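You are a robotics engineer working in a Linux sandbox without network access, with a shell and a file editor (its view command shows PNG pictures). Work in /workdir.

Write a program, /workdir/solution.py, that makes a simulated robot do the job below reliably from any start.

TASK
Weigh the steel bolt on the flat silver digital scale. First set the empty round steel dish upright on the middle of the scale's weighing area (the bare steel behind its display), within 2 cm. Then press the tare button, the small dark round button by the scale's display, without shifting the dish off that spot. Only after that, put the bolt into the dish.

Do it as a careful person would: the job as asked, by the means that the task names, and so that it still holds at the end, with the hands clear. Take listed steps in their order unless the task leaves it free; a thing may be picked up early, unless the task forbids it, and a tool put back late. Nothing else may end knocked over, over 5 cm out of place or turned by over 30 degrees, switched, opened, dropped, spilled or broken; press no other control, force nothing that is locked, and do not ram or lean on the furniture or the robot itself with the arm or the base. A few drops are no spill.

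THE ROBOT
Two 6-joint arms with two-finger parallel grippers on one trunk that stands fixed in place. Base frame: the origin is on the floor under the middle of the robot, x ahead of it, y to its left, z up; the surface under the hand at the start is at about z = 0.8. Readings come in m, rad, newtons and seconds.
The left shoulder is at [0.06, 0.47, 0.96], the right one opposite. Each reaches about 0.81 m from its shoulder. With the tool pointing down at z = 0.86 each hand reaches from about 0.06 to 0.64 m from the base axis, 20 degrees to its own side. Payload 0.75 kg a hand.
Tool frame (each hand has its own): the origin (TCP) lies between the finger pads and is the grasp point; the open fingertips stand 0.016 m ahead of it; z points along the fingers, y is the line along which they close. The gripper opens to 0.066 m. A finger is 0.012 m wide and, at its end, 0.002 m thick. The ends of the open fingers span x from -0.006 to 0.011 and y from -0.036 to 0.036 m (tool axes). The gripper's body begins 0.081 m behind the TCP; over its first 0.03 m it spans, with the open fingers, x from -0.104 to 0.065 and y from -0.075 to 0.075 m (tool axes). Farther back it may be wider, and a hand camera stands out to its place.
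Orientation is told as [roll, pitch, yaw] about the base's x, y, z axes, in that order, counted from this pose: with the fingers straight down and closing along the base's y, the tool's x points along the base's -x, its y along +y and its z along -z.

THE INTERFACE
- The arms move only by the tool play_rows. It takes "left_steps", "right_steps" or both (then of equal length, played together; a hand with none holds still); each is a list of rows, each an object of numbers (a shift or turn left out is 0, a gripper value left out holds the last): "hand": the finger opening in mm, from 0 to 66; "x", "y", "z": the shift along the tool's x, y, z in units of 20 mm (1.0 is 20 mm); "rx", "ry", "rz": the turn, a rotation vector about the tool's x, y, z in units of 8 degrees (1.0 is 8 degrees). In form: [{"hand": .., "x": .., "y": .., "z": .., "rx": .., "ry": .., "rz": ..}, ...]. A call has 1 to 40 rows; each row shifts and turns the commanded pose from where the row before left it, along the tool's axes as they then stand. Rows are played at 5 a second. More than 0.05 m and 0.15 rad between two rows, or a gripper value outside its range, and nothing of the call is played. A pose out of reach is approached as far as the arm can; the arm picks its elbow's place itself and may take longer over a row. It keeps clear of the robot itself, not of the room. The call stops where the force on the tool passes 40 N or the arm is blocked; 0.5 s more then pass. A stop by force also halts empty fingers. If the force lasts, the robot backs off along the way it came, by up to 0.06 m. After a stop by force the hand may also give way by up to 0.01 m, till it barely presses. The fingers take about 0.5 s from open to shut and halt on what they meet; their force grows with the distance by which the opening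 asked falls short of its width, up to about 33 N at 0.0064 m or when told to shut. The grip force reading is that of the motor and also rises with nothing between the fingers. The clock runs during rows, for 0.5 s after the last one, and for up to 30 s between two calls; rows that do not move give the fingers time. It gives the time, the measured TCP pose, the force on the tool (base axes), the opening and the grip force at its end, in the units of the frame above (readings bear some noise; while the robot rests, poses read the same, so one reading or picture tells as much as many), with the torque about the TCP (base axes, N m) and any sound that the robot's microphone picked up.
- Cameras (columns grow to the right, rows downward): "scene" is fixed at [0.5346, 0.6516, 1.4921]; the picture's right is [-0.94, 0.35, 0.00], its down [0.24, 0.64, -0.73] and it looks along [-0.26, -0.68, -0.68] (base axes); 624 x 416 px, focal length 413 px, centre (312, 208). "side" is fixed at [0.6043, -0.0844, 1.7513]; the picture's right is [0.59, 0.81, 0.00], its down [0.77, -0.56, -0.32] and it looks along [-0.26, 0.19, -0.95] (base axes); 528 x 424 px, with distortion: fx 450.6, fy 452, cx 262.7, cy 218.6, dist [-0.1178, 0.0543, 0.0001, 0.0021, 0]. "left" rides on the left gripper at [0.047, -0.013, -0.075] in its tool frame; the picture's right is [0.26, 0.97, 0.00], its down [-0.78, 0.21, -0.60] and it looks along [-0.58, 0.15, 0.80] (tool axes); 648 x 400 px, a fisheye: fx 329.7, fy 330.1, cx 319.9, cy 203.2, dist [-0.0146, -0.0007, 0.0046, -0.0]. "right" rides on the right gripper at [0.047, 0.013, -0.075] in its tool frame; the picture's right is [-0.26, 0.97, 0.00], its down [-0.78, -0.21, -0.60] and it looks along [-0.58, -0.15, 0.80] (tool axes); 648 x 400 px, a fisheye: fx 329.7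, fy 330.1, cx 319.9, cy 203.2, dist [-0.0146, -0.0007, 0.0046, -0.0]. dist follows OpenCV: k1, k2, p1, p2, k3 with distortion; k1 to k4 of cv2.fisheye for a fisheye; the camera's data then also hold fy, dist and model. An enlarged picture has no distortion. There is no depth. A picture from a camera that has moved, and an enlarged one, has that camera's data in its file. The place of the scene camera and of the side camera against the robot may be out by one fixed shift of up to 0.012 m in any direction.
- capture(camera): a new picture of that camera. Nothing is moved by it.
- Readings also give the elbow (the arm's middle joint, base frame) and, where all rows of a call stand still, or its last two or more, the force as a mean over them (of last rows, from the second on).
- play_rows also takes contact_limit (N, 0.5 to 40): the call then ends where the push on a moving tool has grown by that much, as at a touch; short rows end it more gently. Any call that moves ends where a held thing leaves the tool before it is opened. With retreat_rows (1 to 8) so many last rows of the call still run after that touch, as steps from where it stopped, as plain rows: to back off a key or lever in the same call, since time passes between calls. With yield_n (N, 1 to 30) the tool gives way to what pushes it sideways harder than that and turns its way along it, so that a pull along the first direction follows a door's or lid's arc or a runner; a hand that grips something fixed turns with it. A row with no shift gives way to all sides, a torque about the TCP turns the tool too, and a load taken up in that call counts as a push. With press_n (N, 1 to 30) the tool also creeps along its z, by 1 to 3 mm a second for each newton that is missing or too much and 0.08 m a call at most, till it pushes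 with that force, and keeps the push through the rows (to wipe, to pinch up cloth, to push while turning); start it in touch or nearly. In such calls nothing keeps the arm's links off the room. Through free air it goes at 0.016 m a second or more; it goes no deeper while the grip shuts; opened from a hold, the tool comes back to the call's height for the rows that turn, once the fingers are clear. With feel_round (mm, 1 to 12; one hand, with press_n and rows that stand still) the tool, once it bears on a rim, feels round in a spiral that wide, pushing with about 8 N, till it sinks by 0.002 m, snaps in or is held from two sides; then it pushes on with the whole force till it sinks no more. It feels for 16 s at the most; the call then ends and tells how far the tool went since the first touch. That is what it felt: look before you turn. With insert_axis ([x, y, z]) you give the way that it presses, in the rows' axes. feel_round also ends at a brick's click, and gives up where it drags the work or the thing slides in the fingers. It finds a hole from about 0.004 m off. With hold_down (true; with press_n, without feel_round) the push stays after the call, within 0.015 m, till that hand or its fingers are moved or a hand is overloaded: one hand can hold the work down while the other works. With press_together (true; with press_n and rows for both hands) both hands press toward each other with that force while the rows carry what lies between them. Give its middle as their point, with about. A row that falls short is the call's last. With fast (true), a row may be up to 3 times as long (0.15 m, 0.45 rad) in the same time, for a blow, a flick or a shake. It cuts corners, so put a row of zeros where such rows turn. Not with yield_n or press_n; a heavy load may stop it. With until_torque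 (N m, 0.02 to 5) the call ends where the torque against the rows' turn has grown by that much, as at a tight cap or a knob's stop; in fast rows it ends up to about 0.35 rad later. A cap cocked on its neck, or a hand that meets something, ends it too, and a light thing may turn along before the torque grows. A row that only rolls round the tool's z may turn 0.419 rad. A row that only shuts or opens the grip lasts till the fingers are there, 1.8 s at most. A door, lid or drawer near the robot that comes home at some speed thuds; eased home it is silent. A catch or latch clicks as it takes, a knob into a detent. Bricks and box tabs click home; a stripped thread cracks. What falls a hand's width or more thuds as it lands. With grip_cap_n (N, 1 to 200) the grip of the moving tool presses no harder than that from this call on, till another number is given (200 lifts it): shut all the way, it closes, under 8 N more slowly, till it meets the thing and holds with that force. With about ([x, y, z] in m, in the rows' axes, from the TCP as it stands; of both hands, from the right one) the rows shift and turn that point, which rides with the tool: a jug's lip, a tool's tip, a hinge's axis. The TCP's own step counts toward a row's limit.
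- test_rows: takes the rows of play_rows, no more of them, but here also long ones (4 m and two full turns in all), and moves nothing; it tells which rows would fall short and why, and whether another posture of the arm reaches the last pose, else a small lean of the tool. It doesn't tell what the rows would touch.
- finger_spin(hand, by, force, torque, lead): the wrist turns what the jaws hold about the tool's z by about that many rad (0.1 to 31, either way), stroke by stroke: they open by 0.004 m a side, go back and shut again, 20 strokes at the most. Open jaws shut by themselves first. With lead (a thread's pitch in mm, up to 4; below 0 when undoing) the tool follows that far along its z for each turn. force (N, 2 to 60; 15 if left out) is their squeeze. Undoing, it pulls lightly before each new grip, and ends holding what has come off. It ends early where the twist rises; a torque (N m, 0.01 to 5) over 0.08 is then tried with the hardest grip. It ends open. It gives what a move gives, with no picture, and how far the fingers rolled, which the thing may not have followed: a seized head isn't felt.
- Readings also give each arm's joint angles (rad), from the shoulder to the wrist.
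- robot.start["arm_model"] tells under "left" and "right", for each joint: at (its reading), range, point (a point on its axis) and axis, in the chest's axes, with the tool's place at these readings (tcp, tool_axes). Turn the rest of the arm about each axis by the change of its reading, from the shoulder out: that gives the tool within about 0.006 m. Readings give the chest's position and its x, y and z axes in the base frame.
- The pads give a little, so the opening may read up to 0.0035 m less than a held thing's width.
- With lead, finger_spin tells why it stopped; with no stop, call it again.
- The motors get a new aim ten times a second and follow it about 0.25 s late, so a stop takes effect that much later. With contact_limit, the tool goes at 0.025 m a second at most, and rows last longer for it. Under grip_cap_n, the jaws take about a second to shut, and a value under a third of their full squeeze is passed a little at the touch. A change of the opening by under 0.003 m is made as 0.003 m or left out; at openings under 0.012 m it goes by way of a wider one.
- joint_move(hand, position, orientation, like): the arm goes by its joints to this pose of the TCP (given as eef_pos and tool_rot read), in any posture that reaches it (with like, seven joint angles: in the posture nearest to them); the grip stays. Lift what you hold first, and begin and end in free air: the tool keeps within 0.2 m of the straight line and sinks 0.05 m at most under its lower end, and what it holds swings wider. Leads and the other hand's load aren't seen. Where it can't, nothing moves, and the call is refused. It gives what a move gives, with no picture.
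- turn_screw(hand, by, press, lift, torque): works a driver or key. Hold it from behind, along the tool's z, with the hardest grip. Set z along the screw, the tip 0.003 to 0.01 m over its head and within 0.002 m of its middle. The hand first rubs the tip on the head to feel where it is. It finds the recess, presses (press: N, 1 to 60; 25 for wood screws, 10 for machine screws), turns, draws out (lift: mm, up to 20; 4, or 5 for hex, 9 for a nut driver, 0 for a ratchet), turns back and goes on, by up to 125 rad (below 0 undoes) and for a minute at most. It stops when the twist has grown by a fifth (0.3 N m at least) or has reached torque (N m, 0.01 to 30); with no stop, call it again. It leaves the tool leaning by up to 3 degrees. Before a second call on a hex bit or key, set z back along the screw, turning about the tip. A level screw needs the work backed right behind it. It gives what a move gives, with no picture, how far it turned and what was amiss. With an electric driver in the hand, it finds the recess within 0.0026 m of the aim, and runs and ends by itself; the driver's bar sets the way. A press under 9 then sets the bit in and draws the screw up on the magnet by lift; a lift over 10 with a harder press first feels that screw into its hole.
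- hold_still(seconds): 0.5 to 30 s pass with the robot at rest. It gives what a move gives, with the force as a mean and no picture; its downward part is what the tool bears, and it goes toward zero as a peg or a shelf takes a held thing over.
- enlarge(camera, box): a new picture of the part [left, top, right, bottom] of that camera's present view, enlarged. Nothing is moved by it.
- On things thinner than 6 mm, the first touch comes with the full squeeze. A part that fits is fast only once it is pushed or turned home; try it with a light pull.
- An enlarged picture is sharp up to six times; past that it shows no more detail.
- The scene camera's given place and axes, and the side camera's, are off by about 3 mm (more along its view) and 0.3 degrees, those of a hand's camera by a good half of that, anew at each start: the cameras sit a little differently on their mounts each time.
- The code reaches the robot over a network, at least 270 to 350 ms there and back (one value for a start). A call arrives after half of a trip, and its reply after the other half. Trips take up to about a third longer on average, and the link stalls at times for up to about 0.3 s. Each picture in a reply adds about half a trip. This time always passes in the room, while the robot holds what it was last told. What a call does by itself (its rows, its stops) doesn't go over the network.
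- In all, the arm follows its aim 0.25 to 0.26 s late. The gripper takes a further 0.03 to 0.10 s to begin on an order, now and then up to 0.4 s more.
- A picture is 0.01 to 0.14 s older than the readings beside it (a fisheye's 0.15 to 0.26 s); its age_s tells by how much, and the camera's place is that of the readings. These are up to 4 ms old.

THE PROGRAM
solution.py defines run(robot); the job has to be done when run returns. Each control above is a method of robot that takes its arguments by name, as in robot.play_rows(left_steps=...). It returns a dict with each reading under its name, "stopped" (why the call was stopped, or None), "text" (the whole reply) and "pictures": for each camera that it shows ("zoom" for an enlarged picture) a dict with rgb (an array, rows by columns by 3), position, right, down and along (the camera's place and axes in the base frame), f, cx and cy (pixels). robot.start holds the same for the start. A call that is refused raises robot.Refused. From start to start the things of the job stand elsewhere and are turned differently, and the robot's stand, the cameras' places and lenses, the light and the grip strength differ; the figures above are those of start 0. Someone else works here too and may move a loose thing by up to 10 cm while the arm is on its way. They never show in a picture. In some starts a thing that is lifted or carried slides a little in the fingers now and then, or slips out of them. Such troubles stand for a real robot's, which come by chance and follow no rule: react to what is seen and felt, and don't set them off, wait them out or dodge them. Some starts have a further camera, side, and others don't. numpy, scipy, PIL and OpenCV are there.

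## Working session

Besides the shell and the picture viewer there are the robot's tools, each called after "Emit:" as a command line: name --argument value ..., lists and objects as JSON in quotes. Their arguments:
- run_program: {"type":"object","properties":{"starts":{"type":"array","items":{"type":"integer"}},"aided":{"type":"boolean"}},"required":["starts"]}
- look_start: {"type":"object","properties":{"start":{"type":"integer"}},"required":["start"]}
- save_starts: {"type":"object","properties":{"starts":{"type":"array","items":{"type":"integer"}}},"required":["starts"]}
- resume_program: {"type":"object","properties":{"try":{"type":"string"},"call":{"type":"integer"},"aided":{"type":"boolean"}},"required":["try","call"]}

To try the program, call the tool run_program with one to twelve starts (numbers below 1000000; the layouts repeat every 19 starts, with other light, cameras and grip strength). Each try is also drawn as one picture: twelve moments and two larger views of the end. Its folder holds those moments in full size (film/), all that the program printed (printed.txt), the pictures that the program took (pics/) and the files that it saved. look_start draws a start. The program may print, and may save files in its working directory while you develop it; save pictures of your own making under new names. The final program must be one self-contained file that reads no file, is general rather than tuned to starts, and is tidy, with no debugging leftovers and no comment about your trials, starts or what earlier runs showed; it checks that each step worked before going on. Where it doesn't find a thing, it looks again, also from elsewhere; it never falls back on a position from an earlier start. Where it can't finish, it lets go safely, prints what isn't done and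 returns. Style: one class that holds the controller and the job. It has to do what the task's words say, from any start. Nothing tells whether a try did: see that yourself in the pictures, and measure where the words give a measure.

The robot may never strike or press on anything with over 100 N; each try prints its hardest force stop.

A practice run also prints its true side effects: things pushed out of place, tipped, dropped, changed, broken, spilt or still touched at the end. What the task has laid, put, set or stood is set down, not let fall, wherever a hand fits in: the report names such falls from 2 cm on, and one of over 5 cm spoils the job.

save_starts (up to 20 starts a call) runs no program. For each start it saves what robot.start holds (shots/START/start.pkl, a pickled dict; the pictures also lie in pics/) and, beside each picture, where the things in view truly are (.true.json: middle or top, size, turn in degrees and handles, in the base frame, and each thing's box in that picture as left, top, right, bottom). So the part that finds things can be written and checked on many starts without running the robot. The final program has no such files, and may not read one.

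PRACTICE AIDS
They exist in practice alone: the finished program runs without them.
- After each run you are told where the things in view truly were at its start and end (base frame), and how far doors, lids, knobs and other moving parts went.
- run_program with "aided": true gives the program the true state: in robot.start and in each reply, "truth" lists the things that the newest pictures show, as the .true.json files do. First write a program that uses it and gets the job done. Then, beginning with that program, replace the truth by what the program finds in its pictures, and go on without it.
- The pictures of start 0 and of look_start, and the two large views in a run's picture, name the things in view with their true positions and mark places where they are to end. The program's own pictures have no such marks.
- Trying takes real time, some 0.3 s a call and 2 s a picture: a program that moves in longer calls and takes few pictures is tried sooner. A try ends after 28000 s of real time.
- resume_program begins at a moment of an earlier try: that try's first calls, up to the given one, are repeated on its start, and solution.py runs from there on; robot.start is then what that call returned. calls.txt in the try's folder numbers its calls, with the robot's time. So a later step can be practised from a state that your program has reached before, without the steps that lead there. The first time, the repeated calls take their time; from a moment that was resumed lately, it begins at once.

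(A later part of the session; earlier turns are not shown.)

```bash
cd /workdir; sed -n 1,420p dev/main.py
```

```text
"""Weigh a bolt: set the dish on the scale, press tare, then put the bolt into the dish.

Lengths are in metres and places in the base frame. The fixed cameras tell roughly where things
are; a hand's own camera guides each grasp and the press, and every set-down ends on touch.
"""
import cv2
import numpy as np
from scipy.ndimage import gaussian_filter1d, maximum_filter
from scipy.spatial.transform import Rotation

UP = np.array([0.0, 0.0, 1.0])
TOOL_DOWN = np.diag([-1.0, 1.0, -1.0])
SIDE = {'left': 1, 'right': -1}
WRIST_BACK = 0.2  # from the TCP back to the wrist
WRIST_REACH = 0.575  # from the shoulder to the wrist, with the elbow still bent
FINGERTIP = np.array([0.005, 0.0, 0.016])  # of the shut fingers, in the tool frame
SAG = 0.006  # how far a sinking hand stays above its command

BENCH_Z = 0.800
SCALE_Z = 0.818
SCALE_HALF = (0.109, 0.084)
# Parts of the scale, from the middle of its top, with x pointing from the display to the back.
PAN = np.array([0.018, 0.0, 0.0])
BUTTON = np.array([-0.086, -0.055, 0.003])
BUTTON_RADIUS = 0.009
DISPLAY = np.array([-0.086, 0.0, 0.0])
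DISPLAY_HALF = (0.012, 0.030)
RIM_RADIUS, RIM_HEIGHT = 0.0735, 0.042
FLOOR_RADIUS, FLOOR_HEIGHT = 0.063, 0.014
WALL_RADIUS, WALL_HEIGHT, WALL_SLANT = 0.070, 0.034, 20  # where the dish is gripped; degrees
BOLT_AXIS = 0.0085  # above what the bolt lies on
CLEARANCE = 0.062  # under what is carried, which may tip in the fingers

MAX_STEPS = 16


class BoltWeigher:
    def __init__(self, robot):
        self.robot = robot
        self.readings = robot.start
        self.fixed_cameras = [name for name in ('scene', 'side') if name in robot.start['pictures']]
        self.aim = {hand: self.pose(hand) for hand in SIDE}
        self.random = np.random.default_rng(0)
        self.parked = set()
        self.hand = 'right'  # the hand that worked last
        self.holding = False
        self.scale = None  # the middle of its top, and its axes
        self.scale_camera = None  # the camera that found the scale
        self.camera_error = None  # by how much that camera places things beside the hand's measure
        self.skew = {hand: np.eye(3) for hand in SIDE}  # how a hand is truly turned against its readings
        self.last_dish = self.last_bolt = None  # where a hand last reached for them
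        self.dish_aim = None  # where the dish has just been set down, by the arm's readings
        self.dish_miss = np.zeros(3)  # how far beside such an aim it lands
        self.presses = []  # for each press since the dish was set down, whether the button clicked
        self.set_down = self.centred = self.tared = self.loaded = False

    # ---------------------------------------------------------------- the job

    def run(self):
        """Look at the scale, do the first step that is still open, and look again."""
        for _ in range(MAX_STEPS):
            try:
                self.inspect()
                if not self.centred:
                    self.move_dish()
                elif not self.tared:
                    self.press_tare()
                elif not self.loaded:
                    self.move_bolt()
                else:
                    break
            except (RuntimeError, self.robot.Refused) as trouble:
                print(f'Trouble: {trouble}')
                self.let_go()
        try:
            self.park(*SIDE)
        except (RuntimeError, self.robot.Refused) as trouble:
            print(f'The hands are not parked: {trouble}')
        steps = {'setting the dish on the middle of the scale': self.centred,
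                 'taring the scale': self.tared, 'putting the bolt into the dish': self.loaded}
        left = [step for step, done in steps.items() if not done]
        print('Not done: ' + ', '.join(left) if left else 'Done: the bolt is on the tared scale.')

    def inspect(self):
        """See from above the scale which of the steps hold."""
        if self.scale is None:
            self.find_scale()
        middle, axes = self.scale
        self.view(self.hand, middle, axes @ TOOL_DOWN, [-0.095, 0.01 * SIDE[self.hand], 0.165])
        pic = self.look_at_scale()
        dish = self.see_dish(pic, self.on_scale(PAN), 0.05, SCALE_Z, 0.65)
        offset = np.inf if dish is None else np.linalg.norm((dish - self.on_scale(PAN))[:2])
        self.centred = self.set_down and offset < (0.016 if self.presses else 0.012)
        if dish is not None and self.dish_aim is not None:
            self.dish_miss = np.clip(dish - self.dish_aim, -0.03, 0.03) * [1, 1, 0]
        self.dish_aim = None
        digits = self.count_digits(pic)
        if self.centred and self.tared:
            bolt = self.see_bolt(pic, self.on_scale(PAN) + (FLOOR_HEIGHT + BOLT_AXIS) * UP, 0.07)
            self.loaded = self.in_dish(bolt[0]) if bolt else self.loaded and digits != 1
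        elif self.centred and self.presses:
            self.tared = digits == 1 or sum(self.presses) >= (1 if digits is None else 2)

    def move_dish(self):
        """Take the dish by its wall and set it on the middle of the weighing area."""
        if not self.loaded:
            self.presses, self.tared = [], False
        hand, axes = self.take_dish(self.find_dish())
        self.set_down = False
        depth = self.position(hand)[2] - self.last_dish[2]
        height = SCALE_Z + CLEARANCE + depth
        self.lift(hand, height)
        self.check_hold(hand, 'dish', 0.001)
        axes = self.turn('z', -30 * SIDE[hand]) @ axes
        aim = self.on_scale(PAN) - self.dish_miss
        to_grip = self.grip_point(hand, np.zeros(3), self.skew[hand] @ axes)
        self.move(hand, [*(aim + to_grip)[:2], height], axes, step=0.02)
        if self.scale_camera in self.fixed_cameras and not self.dish_miss.any():
            pan, tcp = self.on_scale(PAN) + self.camera_error, self.position(hand)
            dish = self.see_dish(self.look(self.scale_camera), pan, 0.04, tcp[2] - depth, 0.9)
            if dish is not None:
                aim = tcp - to_grip + pan - dish
        self.check_hold(hand, 'dish', 0.001)
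        self.feel(hand, [*(aim + to_grip)[:2], SCALE_Z + depth - 0.012], 0.026, 0.0025)
        self.release(hand, 36)
        self.set_down, self.dish_aim = True, aim

    def take_dish(self, dish):
        """Grip the wall on the hand's own side; gives the hand and how it is turned."""
        hand = 'left' if dish[1] > self.scale[0][1] + 0.06 else 'right'
        for pitch in (0, 10, 20, 30):
            axes = self.turn('x', -WALL_SLANT * SIDE[hand]) @ self.turn('y', -pitch) @ TOOL_DOWN
            if self.in_reach(hand, self.grip_point(hand, self.on_scale(PAN), axes) + 0.05 * UP, axes):
                break
        axes = self.turn('z', 30 * SIDE[hand]) @ axes
        self.view(hand, dish + RIM_HEIGHT * UP, axes, [-0.05, -0.015 * SIDE[hand], 0.15])
        dish = self.see_dish(self.look(hand), dish, 0.12, dish[2], 0.55)
        if dish is None:
            raise RuntimeError('the hand does not see the dish')
        stayed = self.last_dish is not None and np.linalg.norm(dish - self.last_dish) < 0.01
        self.last_dish = dish
        self.move(hand, self.grip_point(hand, dish, axes) - 0.052 * axes[:, 2], axes, opening=45)
        close = self.see_dish(self.look(hand), dish, 0.10, dish[2], 0.3)
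        if close is not None and np.linalg.norm(close - dish) < 0.025:
            dish = (dish + close) / 2
        elif not stayed:
            raise RuntimeError('the dish is no longer where it was')
        goal = self.grip_point(hand, dish, axes)
        self.feel(hand, goal, 0.034, 0.006, axes[:, 2])
        if self.position(hand)[2] > goal[2] + 0.010:
            raise RuntimeError('a finger met something above the dish wall')
        self.grip(hand, 'dish', 0.001)
        return hand, axes

    def grip_point(self, hand, dish, axes):
        outward = SIDE[hand] * axes[:, 1] * [1, 1, 0]
        return dish + WALL_RADIUS * outward / np.linalg.norm(outward) + WALL_HEIGHT * UP

    def press_tare(self):
        """Press the middle of the button with the shut fingers, just past its click."""
        hand = 'right'
        axes = self.scale[1] @ self.turn('z', 28) @ self.turn('y', -8) @ TOOL_DOWN
        axes = self.view(hand, self.on_scale(BUTTON), axes, FINGERTIP + [0, 0, 0.040], opening=44)
        button = self.see_button(self.look(hand), self.on_scale(BUTTON))
        if button is None:
            raise RuntimeError('the button is not where it was')
        tcp = self.position(hand)
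        goal = tcp + self.skew[hand] @ (button - tcp - axes @ FINGERTIP)
        self.set_opening(hand, 0)
        self.feel(hand, goal - 0.010 * UP, 0.020, 0.0015, firm=9.0)
        self.presses.append('click' in self.readings['text'])
        if self.presses[-1]:
            self.move(hand, self.aim[hand][0] - 0.0015 * UP)
        self.lift(hand, goal[2] + 0.05)

    def move_bolt(self):
        """Take the bolt by its shank and lay it on the floor of the dish."""
        hand, bolt = self.find_bolt()
        if not self.in_dish(bolt[0]):
            self.take_bolt(hand, *bolt)
            self.lay_bolt(hand)
        self.loaded = True

    def lay_bolt(self, hand):
        """Carry the bolt over the rim and lower it till it touches the floor of the dish."""
        outward = (self.on_scale(PAN) - self.shoulder(hand)) * [1, 1, 0]
        distance = np.linalg.norm(outward)
        goal = self.on_scale(PAN) - outward / distance * np.clip(distance - 0.6, 0, 0.015)
        axes = self.turn('z', np.degrees(np.arctan2(outward[1], outward[0]))) @ TOOL_DOWN
        _, axes = self.lean(hand, goal + 0.09 * UP, axes, np.zeros(3))
        height = SCALE_Z + RIM_HEIGHT + CLEARANCE
        self.lift(hand, height)
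        self.check_hold(hand, 'bolt', 0.005)
        self.move(hand, [*goal[:2], height], axes, step=0.02)
        dish = self.see_dish(self.look(hand), self.on_scale(PAN), 0.04, SCALE_Z, 0.35)
        if dish is not None:
            goal += np.clip(dish - self.on_scale(PAN), -0.03, 0.03)
        self.check_hold(hand, 'bolt', 0.005)
        floor = SCALE_Z + FLOOR_HEIGHT
        self.feel(hand, [*goal[:2], floor + 0.008], 0.024, 0.002)
        if self.position(hand)[2] > floor + 0.036:
            raise RuntimeError('the bolt met something above the floor of the dish')
        self.release(hand, 26)

    def take_bolt(self, hand, bolt, yaw):
        """Come down over the bolt in two looks, feel for the ground beside it and grip."""
        outward = bolt - self.shoulder(hand)
        forward = np.degrees(np.arctan2(outward[1], outward[0]))
        for distance in (0.10, 0.048):
            axes = self.turn('z', forward + (yaw - forward + 90) % 180 - 90) @ TOOL_DOWN
            _, axes = self.lean(hand, bolt + 0.06 * UP, axes, np.zeros(3))
            self.view(hand, bolt, axes, [0, 0, distance], opening=30)
            seen = self.see_thread(self.look(hand), bolt)
            if seen is None or np.linalg.norm(seen[0] - bolt) > 0.025:
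                raise RuntimeError('the bolt is no longer where it was')
            bolt, yaw = seen
        tips = np.array([(x, y, 0.016) for x in (-0.006, 0.011) for y in (-0.017, 0.017)]) @ axes.T
        touch = bolt - BOLT_AXIS * UP - tips[:, 2].min() * UP - axes @ [0.0025, 0, 0.008] * [1, 1, 0]
        self.feel(hand, touch - 0.007 * UP, 0.025, 0.002)
        # A second early touch at the same place means that the bolt leans on an edge.
        stayed = self.last_bolt is not None and np.linalg.norm((bolt - self.last_bolt)[:2]) < 0.015
        self.last_bolt = bolt
        if self.position(hand)[2] > touch[2] + (0.024 if stayed else 0.006):
            raise RuntimeError('a finger met something beside the bolt')
        self.grip(hand, 'bolt', 0.005)

    def on_scale(self, point):
        return self.scale[0] + self.scale[1] @ point

    def over_scale(self, point):
        return (np.abs((point - self.scale[0]) @ self.scale[1])[:2] < SCALE_HALF).all()

    def in_dish(self, point):
        return self.centred and np.linalg.norm((point - self.on_scale(PAN))[:2]) < FLOOR_RADIUS

    # ---------------------------------------------------------------- searching

    def overviews(self):
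        """Pictures of the bench with the part that each is good for: fixed cameras, then hands."""
        self.park(*SIDE)
        for camera in self.fixed_cameras:
            yield self.look(camera), np.array([0.42, 0.0, BENCH_Z]), (0.26, 0.46)
        shift = self.random.uniform(-0.03, 0.03, 2)  # so that the fingers hide other spots each time
        for hand, side in SIDE.items():
            for x, y in ((0.32, 0.31), (0.32, 0.17), (0.32, 0.03), (0.46, 0.03), (0.46, 0.17), (0.46, 0.31)):
                spot = np.append(shift + [x, side * y], BENCH_Z)
                self.view(hand, spot, TOOL_DOWN, [-0.06, 0, 0.23])
                yield self.look(hand), spot, 0.18

    def find_scale(self):
        for pic, spot, half in self.overviews():
            scale = self.see_scale(pic, spot, half)
            if scale is not None:
                yaw = np.degrees(np.arctan2(scale[1][1, 0], scale[1][0, 0]))
                self.scale = np.array([*scale[0][:2], SCALE_Z]), self.turn('z', yaw)
                self.scale_camera, self.camera_error = pic['camera'], None
                return
        raise RuntimeError('the scale is nowhere to be seen')

    def find_dish(self):
        for pic, spot, half in self.overviews():
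            for ground in (BENCH_Z, SCALE_Z):
                dish = self.see_dish(pic, spot, half, ground, 0.8)
                if dish is not None:
                    return np.array([*dish[:2], SCALE_Z if self.over_scale(dish) else BENCH_Z])
        raise RuntimeError('the dish is nowhere to be seen')

    def find_bolt(self):
        """The hand on the bolt's side, and the bolt's place and direction as that hand sees them."""
        for pic, spot, half in self.overviews():
            for place in self.see_strips(pic, spot + BOLT_AXIS * UP, half)[:2]:
                hand = 'left' if place[1] > self.scale[0][1] - 0.06 else 'right'
                self.view(hand, place, TOOL_DOWN, [-0.035, 0, 0.19])
                bolt = self.see_bolt(self.look(hand), place, 0.12)
                if bolt is not None:
                    return hand, bolt
        raise RuntimeError('the bolt is nowhere to be seen')

    def look_at_scale(self):
        """Measure the scale from the hand; gives the picture, with its camera set right by it."""
        pic = self.look(self.hand)
        scale = self.see_scale(pic, self.on_scale(DISPLAY), 0.16)
        if scale is None:
            self.scale = None
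            raise RuntimeError('the hand does not see the scale')
        middle, axes = scale
        error = Rotation.from_matrix(self.scale[1] @ axes.T).as_rotvec()
        skew = Rotation.from_rotvec(error.clip(-0.16, 0.16)).as_matrix()
        tcp = self.position(self.hand)
        place = np.array([*(tcp + skew @ (middle - tcp))[:2], SCALE_Z])
        # The dish hides the scale's far edge, so the first measure is kept as long as it fits.
        first = self.camera_error is None
        if first:
            self.camera_error = self.scale[0] - place
        if first or np.linalg.norm(place - self.scale[0]) > 0.03:
            self.scale, self.skew[self.hand] = (place, skew @ axes), skew
        turn = self.scale[1] @ axes.T
        pic.update({key: turn @ pic[key] for key in ('right', 'down', 'along')},
                   position=self.scale[0] + turn @ (pic['position'] - middle))
        return pic

    # ---------------------------------------------------------------- recognising

    def see_scale(self, pic, spot, half):
        """The scale's middle and axes, known by the round button beside the green display."""
        res = 0.0012
        points, light, green, seen = self.plan(pic, [*spot[:2], SCALE_Z], half, res)
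        field = self.edges(light, seen, 1.5)
        buttons = self.peaks(self.roundness(field, BUTTON_RADIUS / res), 5, 300)
        if not len(buttons):
            return None
        parts = [self.outline(BUTTON, [BUTTON_RADIUS] * 2, BUTTON_RADIUS, 0.002),
                 self.outline(DISPLAY, DISPLAY_HALF, 0.0, 0.003),
                 self.outline(np.zeros(3), SCALE_HALF, 0.019, 0.008)]
        yaws = np.arange(0, 360, 4)
        turns = np.exp(1j * np.radians(yaws))[:, None]

        def along(image, part):
            offsets = (part[0] - BUTTON) @ [1, 1j, 0] * turns / res
            rows = np.rint(buttons[:, :1, None] + offsets.real).astype(int)
            columns = np.rint(buttons[:, 1:, None] + offsets.imag).astype(int)
            return image[rows.clip(0, image.shape[0] - 1), columns.clip(0, image.shape[1] - 1)]

        button, display, body = ((along(field, part) / (part[1] @ [1, 1j, 0] * turns) ** 2).real.mean(-1)
                                 for part in parts)
        inside, outside = (np.median(along(green, self.outline(DISPLAY, size, 0.0, 0.004)), -1)
                           for size in ((0.008, 0.025), (0.017, 0.036)))
        tint = np.clip((inside - outside) / 0.06, 0, 1) * (inside < np.median(green[seen]) + 0.25)
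        score = (tint + 0.2) * button.clip(0) * (0.3 + display + body)
        best, yaw = np.unravel_index(np.argmax(score), score.shape)
        if score[best, yaw] < 0.6:
            return None
        axes = self.turn('z', yaws[yaw])
        middle = points[tuple(buttons[best])] - axes @ BUTTON * [1, 1, 0]
        tilt = 0.07 if pic['camera'] in SIDE else 0.005
        for count in (2, 3):
            middle, axes = self.fit(pic, parts[:count], middle, axes, [0.05, 0.05, tilt / 5, tilt, tilt, 0.3])
        return middle, axes

    def see_button(self, pic, spot):
        """The middle of the round button near spot, or None."""
        res = 0.0008
        points, light, _, seen = self.plan(pic, spot, 0.036, res)
        score = self.roundness(self.edges(light, seen, 1.5), BUTTON_RADIUS / res)
        return points.reshape(-1, 3)[np.argmax(score)] if score.max() > 0.6 else None

    def see_dish(self, pic, spot, half, ground, least):
        """The middle of a dish that stands at height ground, known by its rim and its floor."""
        res, score, parts = 0.0015, 0, []
        for radius, height, weight in ((RIM_RADIUS, RIM_HEIGHT, 1.0), (FLOOR_RADIUS, FLOOR_HEIGHT, 0.7)):
            points, light, _, seen = self.plan(pic, [*spot[:2], ground + height], np.add(half, 0.08), res)
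            score += weight * self.blur(self.roundness(self.edges(light, seen, 1.0), radius / res), 1.0)
            parts.append(self.outline(height * UP, [radius] * 2, radius, 0.004))
        if score.max() < least:
            return None
        middle = np.array([*points.reshape(-1, 3)[np.argmax(score)][:2], ground])
        tilt = 0.03 if pic['camera'] in SIDE else 0.005
        middle, _ = self.fit(pic, parts, middle, np.eye(3), [0.05, 0.05, tilt / 10, tilt, tilt, 0.01])
        return np.array([*middle[:2], ground])

    def count_digits(self, pic):
        """How many digits the display shows, by the width of its text; None if it can't be read."""
        res = 0.0005
        _, light, _, seen = self.plan(pic, self.on_scale(DISPLAY), (0.009, 0.029), res, self.scale[1])
        ink = cv2.morphologyEx(light, cv2.MORPH_BLACKHAT, np.ones((15, 15)))
        columns = np.flatnonzero((ink > max(ink.max() / 2, 0.1)).sum(0) > 2)
        if not seen.all() or len(columns) < 10:
            return None
        return 1 + int(np.searchsorted([0.035, 0.047], np.ptp(columns) * res))

    def see_strips(self, pic, spot, half):
        """Places that look like the bolt from afar, likeliest first: glinting strips on plain ground."""
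        res = 0.0015
        points, light, green, seen = self.plan(pic, spot, half, res)
        ground = cv2.medianBlur((45 * light).astype(np.uint8), 25) / 45
        relief = cv2.morphologyEx(np.abs(light - ground), cv2.MORPH_CLOSE, np.ones((3, 3)))
        glint = cv2.morphologyEx(light, cv2.MORPH_TOPHAT, np.ones((7, 7)))
        busy = np.where(seen, sum(cue ** 2 / (cue ** 2 + 0.14 ** 2) for cue in (relief, glint)) / 2, 0.12)
        score = np.zeros_like(busy)
        for yaw in range(0, 180, 15):
            core = [self.patch_mean(busy, res, yaw, (x, 0), (0.0085, 0.0055)) for x in (-0.017, 0, 0.017)]
            flanks = [self.patch_mean(busy, res, yaw, (0, y), (0.025, 0.004)) for y in (-0.017, 0.017)]
            ends = [self.patch_mean(busy, res, yaw, (x, 0), (0.006, 0.006)) for x in (-0.043, 0.043)]
            score = np.maximum(score, np.min(core, 0) - 0.6 * sum(flanks) - 0.4 * sum(ends))
        score -= 3 * self.blur(np.abs(green - np.median(green)), 6)
        return [points[tuple(peak)] for peak in self.peaks(score - 0.15, 31, 3)]

    def see_bolt(self, pic, spot, half):
        """The first strip in a hand's picture that shows a thread when enlarged."""
        for place in self.see_strips(pic, spot, half):
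            bolt = self.see_thread(pic, place)
            if bolt is not None:
                return bolt
        return None

    def see_thread(self, pic, spot):
        """Enlarge the spot; gives the middle and direction (degrees) of a thread there, or None."""
        res, shrink = 0.0002, 5
        zoom = self.enlarge(pic, spot, 0.045)
        if zoom is None:
            return None
        points, light, _, seen = self.plan(zoom, spot, 0.05, res)
        gx, gy = np.gradient(light - self.blur(light, 1.5))
        coarse = sum(slope ** 2 for slope in np.gradient(self.blur(light, 3)))
        power = self.blur(gx * gx + gy * gy + 0.3 * coarse, 4) + 0.008 ** 2
        ribs = (self.blur(gx * gx - gy * gy, 4) + 2j * self.blur(gx * gy, 4)) / power * seen
        points, ribs = points[::shrink, ::shrink], ribs[::shrink, ::shrink]
        yaws = np.arange(0, 180, 4)
        score = np.array([self.patch_mean((ribs * np.exp(-2j * np.radians(yaw))).real.copy(),
                                          res * shrink, yaw, (0, 0), (0.025, 0.0045)) for yaw in yaws])
        yaw, row, column = np.unravel_index(np.argmax(score), score.shape)
        # Unlike print and scratches, a thread repeats itself with its pitch.
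        _, shank, _, _ = self.plan(zoom, points[row, column], (0.02, 0.003), res, self.turn('z', yaws[yaw]))
        steps = np.diff(shank, axis=0)
        echo = max((steps[lag:] * steps[:-lag]).sum() for lag in range(6, 11)) / ((steps ** 2).sum() + 1e-9)
        if score.max() * echo < 0.18:
            return None
        ray = points[row, column] - zoom['position']
        for ground, lies_there in ((SCALE_Z + FLOOR_HEIGHT, self.in_dish), (SCALE_Z, self.over_scale),
                                   (BENCH_Z, lambda point: True)):
```

```bash
cd /workdir; sed -n 420,710p dev/main.py; awk 'length>110{print FILENAME": "FNR": "length}' dev/main.py
```

```text
                                   (BENCH_Z, lambda point: True)):
            middle = zoom['position'] + ray * (ground + BOLT_AXIS - zoom['position'][2]) / ray[2]
            if lies_there(middle):
                return middle, yaws[yaw]

    # ---------------------------------------------------------------- pictures

    def look(self, camera):
        return self.prepare(self.robot.capture(camera=camera)['pictures'][camera], camera)

    def enlarge(self, pic, spot, radius):
        """An enlarged picture of a spot in pic, in the same frame as pic; None if it is out of view."""
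        size = radius * pic['f'] / np.linalg.norm(spot - pic['position'])
        box = np.clip(self.project(pic, spot) + [[-size], [size]], 0, pic['rgb'].shape[1::-1])
        if np.ptp(box, axis=0).min() < size:
            return None
        reply = self.robot.enlarge(camera=pic['camera'], box=[int(edge) for edge in box.flat])
        zoom = self.prepare(reply['pictures']['zoom'], pic['camera'])
        correction = np.array([pic['right'], pic['down'], pic['along']]).T @ pic['given_axes']
        zoom.update({key: correction @ zoom[key] for key in ('right', 'down', 'along')},
                    position=pic['position'])
        return zoom

    def prepare(self, pic, camera):
        """The picture with a mask of what the hand's own fingers leave clear."""
        clear = np.ones(pic['rgb'].shape[:2], np.uint8)
        for side in (-1, 1) if camera in SIDE else ():
            position, axes = self.pose(camera)
            pad = self.readings[f'{camera}_opening'] / 2
            tip = [(x, side * (pad + y), 0.017) for x in (-0.007, 0.012) for y in (-0.001, 0.003)]
            root = [(x, side * (pad + y), -0.06) for x in (-0.03, 0.024) for y in (0.0, 0.048)]
            pixels = self.project(pic, position + np.linspace(tip, root, 8).reshape(-1, 3) @ axes.T)
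            cv2.fillConvexPoly(clear, cv2.convexHull(pixels.clip(-2e4, 2e4).astype(np.int32)), 0)
        return dict(pic, camera=camera, clear=clear,
                    given_axes=np.array([pic['right'], pic['down'], pic['along']]))

    @staticmethod
    def project(pic, points):
        """Pixels (column, row) of points given in the base frame."""
        axes = np.array([pic['right'], pic['down'], pic['along']])
        x, y, z = np.moveaxis((points - pic['position']) @ axes.T, -1, 0)
        if pic.get('model') == 'fisheye':
            r = np.hypot(x, y) + 1e-9
            angle = np.arctan2(r, z)
            gain = angle * np.polyval([*pic['dist'][::-1], 1], angle ** 2) / r
            x, y = x * gain, y * gain
        else:
            x, y = x / np.maximum(z, 1e-3), y / np.maximum(z, 1e-3)
            if 'dist' in pic:
                k1, k2, p1, p2, k3 = pic['dist']
                r2 = np.minimum(x * x + y * y, 1.0)
                gain = np.polyval([k3, k2, k1, 1], r2)
                x, y = (x * gain + 2 * p1 * x * y + p2 * (r2 + 2 * x * x),
                        y * gain + 2 * p2 * x * y + p1 * (r2 + 2 * y * y))
        return np.stack([pic['f'] * x + pic['cx'], pic.get('fy', pic['f']) * y + pic['cy']], -1)

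    def sample(self, pic, points, res):
        """Log brightness, greenness and visibility at a grid of points spaced about res apart."""
        rgb = pic['rgb'].astype(np.float32)
        spacing = pic['f'] * res / np.linalg.norm(points.mean((0, 1)) - pic['position'])
        if spacing > 1.2:
            rgb = self.blur(rgb, 0.4 * spacing)
        pixels = np.clip(self.project(pic, points) - 0.5, -9, 9999).astype(np.float32)
        logs = np.log(cv2.remap(rgb, pixels, None, cv2.INTER_LINEAR, borderMode=cv2.BORDER_REPLICATE) + 15)
        seen = cv2.remap(pic['clear'], pixels, None, cv2.INTER_NEAREST) > 0
        return logs.mean(-1), logs[..., 1] - (logs[..., 0] + logs[..., 2]) / 2, seen

    def plan(self, pic, middle, half, res, axes=np.eye(3)):
        """The picture laid flat on a plane: its points, log brightness, greenness and visibility."""
        x, y = np.meshgrid(*(np.arange(-size, size, res) + res / 2 for size in np.broadcast_to(half, 2)),
                           indexing='ij')
        points = middle + x[..., None] * axes[:, 0] + y[..., None] * axes[:, 1]
        return (points, *self.sample(pic, points, res))

    @staticmethod
    def blur(image, sigma):
        return cv2.GaussianBlur(image, (0, 0), sigma)

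    def edges(self, light, seen, spread):
        """Edge directions as complex numbers of doubled angle, near 1 in size on any clear edge."""
        gx, gy = np.gradient(self.blur(light, 0.7))
        power = self.blur(gx * gx + gy * gy, spread) + 0.012 ** 2
        return (self.blur(gx * gx - gy * gy, spread) + 2j * self.blur(gx * gy, spread)) / power * seen

    @staticmethod
    def roundness(field, radius):
        """How well the edges follow a circle of that radius (in pixels) about each pixel."""
        reach = int(radius) + 4
        x, y = np.mgrid[-reach:reach + 1, -reach:reach + 1]
        ring = np.exp(-(np.hypot(x, y) - radius) ** 2)
        kernel = ring * np.exp(2j * np.arctan2(y, x)) / ring.sum()
        return sum(cv2.filter2D(part(field), -1, part(kernel), borderType=cv2.BORDER_CONSTANT)
                   for part in (np.real, np.imag))

    @staticmethod
    def patch_mean(image, res, yaw, middle, half):
        """The mean over a rectangle that is turned by yaw (degrees) about each pixel."""
        reach = int(np.hypot(*np.abs(middle) + half) / res) + 1
        x, y = np.mgrid[-reach:reach + 1, -reach:reach + 1] * res
        offsets = (x + 1j * y) * np.exp(-1j * np.radians(yaw)) - complex(*middle)
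        kernel = np.prod([np.clip((size - np.abs(offset)) / res + 0.5, 0, 1)
                          for offset, size in zip((offsets.real, offsets.imag), half)], 0)
        return cv2.filter2D(image, -1, kernel / kernel.sum(), borderType=cv2.BORDER_CONSTANT)

    @staticmethod
    def peaks(score, size, count):
        found = np.argwhere((score == maximum_filter(score, size)) & (score > 0))
        return found[np.argsort(-score[tuple(found.T)])[:count]]

    @staticmethod
    def outline(middle, half, corner, step):
        """Points and outward normals along a level rectangle with round corners, or a circle."""
        inner = np.array(half) - corner
        points, normals = [], []
        for quarter in range(4):
            side = np.array([np.cos(quarter * np.pi / 2), np.sin(quarter * np.pi / 2)])
            along = np.array([-side[1], side[0]])
            length = abs(inner @ along)
            for shift in np.arange(-length + step / 2, length, step):
                points.append(side * (inner + corner) + shift * along)
                normals.append(side)
            count = int(corner * np.pi / 2 / step)
            for angle in (np.arange(count) + 0.5) / max(count, 1) * np.pi / 2:
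                normals.append(np.cos(angle) * side + np.sin(angle) * along)
                points.append((side + along) * inner + corner * normals[-1])
        return np.pad(points, ((0, 0), (0, 1))) + middle, np.pad(normals, ((0, 0), (0, 1)))

    def fit(self, pic, parts, position, axes, slack):
        """Pull a thing's outlines onto the picture's edges; slack is how far it may shift and turn."""
        points, normals = (np.vstack(column) for column in zip(*parts))
        prior, moved = (0.002 / np.asarray(slack)) ** 2, np.zeros(6)
        for reach in (0.008, 0.006, 0.004, 0.003, 0.002, 0.002):
            steps = np.linspace(-reach, reach, 33)
            arms, outward = points @ axes.T, normals @ axes.T
            light, green, seen = self.sample(pic, position + arms[:, None] + steps[:, None] * outward[:, None],
                                             0.0005)
            width = 0.0005 / (steps[1] - steps[0])
            slope = width * np.hypot(*gaussian_filter1d([light, 2 * green], width, order=1, mode='nearest'))
            best = np.argmax(slope * np.exp(-(steps / reach) ** 2), 1)
            strength = slope[np.arange(len(best)), best]
            trust = seen.all(1) * strength ** 2 / (strength ** 2 + 0.012 ** 2)
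            rays = position + arms - pic['position']
            planes = np.cross(rays + steps[best, None] * outward, np.cross(axes[:, 2], outward))
            planes /= np.linalg.norm(planes, axis=1, keepdims=True)
            error, jacobian = (rays * planes).sum(1), np.hstack([planes, np.cross(arms, planes)])
            change = np.zeros(6)
            for _ in range(6):
                weight = trust / (1 + ((error + jacobian @ change) / (0.25 * reach)) ** 2)
                change = -np.linalg.solve(jacobian.T * weight @ jacobian + np.diag(prior),
                                          jacobian.T * weight @ error + prior * moved)
            moved += change
            position, axes = position + change[:3], Rotation.from_rotvec(change[3:]).as_matrix() @ axes
        return position, axes

    # ---------------------------------------------------------------- the arms

    @staticmethod
    def turn(axis, degrees):
        return Rotation.from_euler(axis, degrees, degrees=True).as_matrix()

    def position(self, hand):
        return np.array(self.readings[f'{hand}_eef_pos'])

    def pose(self, hand):
        turned = Rotation.from_euler('xyz', self.readings[f'{hand}_tool_rot'])
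        return self.position(hand), turned.as_matrix() @ TOOL_DOWN

    def shoulder(self, hand):
        return np.add(self.robot.start['chest position'], self.robot.start['arm_model'][hand]['point'][1])

    def in_reach(self, hand, position, axes):
        return np.linalg.norm(position - WRIST_BACK * axes[:, 2] - self.shoulder(hand)) < WRIST_REACH

    def lean(self, hand, point, axes, offset):
        """The pose with point at offset in the tool frame, leaned about it as far as the reach needs."""
        hinge = np.cross(point - self.shoulder(hand), UP)
        for angle in np.radians(np.arange(0, 41, 2)):
            leaned = Rotation.from_rotvec(angle * hinge / np.linalg.norm(hinge)).as_matrix() @ axes
            if self.in_reach(hand, point - leaned @ offset, leaned):
                return point - leaned @ offset, leaned
        raise RuntimeError(f'{np.round(point, 2)} is out of reach')

    def play(self, hand, rows):
        self.readings = self.robot.play_rows(**{f'{hand}_steps': rows})
        if self.readings['stopped']:
            self.aim[hand] = self.pose(hand)
            raise RuntimeError(self.readings['stopped'])

    def move(self, hand, position, axes=None, step=0.03, opening=None):
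        """Move the commanded pose along a straight line and let the arm come to rest."""
        start, start_axes = self.aim[hand]
        position, axes = np.asarray(position), start_axes if axes is None else axes
        turn = Rotation.from_matrix(start_axes.T @ axes).as_rotvec()
        count = int(max(np.linalg.norm(position - start) / step, np.linalg.norm(turn) / 0.12)) + 1
        rows = []
        for done in np.arange(count) / count:
            shift = (position - start) @ start_axes @ Rotation.from_rotvec(turn * done).as_matrix()
            values = np.concatenate([shift / 0.02, np.degrees(turn) / 8]) / count
            rows.append(dict(zip(('x', 'y', 'z', 'rx', 'ry', 'rz'), values.tolist())))
        if opening is not None:
            rows[0]['hand'] = opening
        self.parked.discard(hand)
        self.play(hand, rows + [{'x': 0.0}] * 2)
        self.aim[hand] = position, axes
        if np.linalg.norm(self.position(hand) - position) > 0.045:
            self.aim[hand] = self.pose(hand)
            raise RuntimeError(f'the {hand} hand fell short of its aim')

    def view(self, hand, point, axes, offset, opening=66):
        """With the other hand parked, bring point to offset in the tool frame; gives the tool's axes."""
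        self.park(*(other for other in SIDE if other != hand))
        self.hand = hand
        position, axes = self.lean(hand, point, axes, offset)
        self.move(hand, position, axes, opening=opening)
        return axes

    def park(self, *hands):
        for hand in hands:
            if hand not in self.parked:
                self.move(hand, [0.24, 0.38 * SIDE[hand], 1.06], TOOL_DOWN, opening=66)
                self.parked.add(hand)

    def lift(self, hand, height):
        """Rise to height; a rising arm trails its command."""
        self.move(hand, [*self.aim[hand][0][:2], height + 0.014], step=0.012)

    def feel(self, hand, goal, search, step, way=-UP, firm=3.0):
        """Sink along way to goal, over the last stretch in short steps, and end at a touch or a click.

        Joint friction shows in the force, so a touch is a push that grows while the hand stalls.
        """
        self.move(hand, goal - search * way - SAG * UP, step=0.008)
        free = max(self.readings[f'{hand}_contact_force'][2], 5.5)
        left = goal - self.position(hand)
        sideways = np.clip(left - (left @ way) * way, -0.005, 0.005)
        for _ in range(int(search / step) + 10):
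            before = self.position(hand)
            ahead = (goal - before) @ way
            if ahead < 0.001:
                return
            self.move(hand, self.aim[hand][0] + sideways + min(step, ahead + 0.001) * way)
            sideways = 0
            push = self.readings[f'{hand}_contact_force'][2] - free
            stalled = (self.position(hand) - before) @ way < 0.4 * step
            if 'click' in self.readings['text']:
                return
            if push > 9 or (stalled and push > firm):
                break
        self.move(hand, [*self.aim[hand][0][:2], self.position(hand)[2] - SAG / 2])

    def set_opening(self, hand, millimetres):
        self.play(hand, [{'hand': millimetres}] * 3)

    def grip(self, hand, name, thinnest):
        self.set_opening(hand, 0)
        self.holding = True
        self.check_hold(hand, name, thinnest)

    def check_hold(self, hand, name, thinnest):
        if self.readings[f'{hand}_opening'] < thinnest:
            raise RuntimeError(f'the {name} is not in the fingers')

    def release(self, hand, opening):
        """Open and draw back along the fingers."""
        self.set_opening(hand, opening)
        self.holding = False
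        position, axes = self.aim[hand]
        self.move(hand, position - 0.085 * axes[:, 2], step=0.015)

    def let_go(self):
        """After trouble: set down whatever the hand still holds, and get clear of the bench."""
        hand = self.hand
        try:
            position = self.position(hand)
            if self.holding and self.readings[f'{hand}_opening'] > 0.001:
                self.feel(hand, [*position[:2], BENCH_Z + 0.01], position[2] - BENCH_Z - 0.015, 0.003)
                self.release(hand, 30)
            self.holding = False
            self.lift(hand, max(position[2], BENCH_Z + 0.13))
        except (RuntimeError, self.robot.Refused) as trouble:
            print(f'Trouble while getting clear: {trouble}')


def run(robot):
    BoltWeigher(robot).run()
dev/main.py: 554: 111
```

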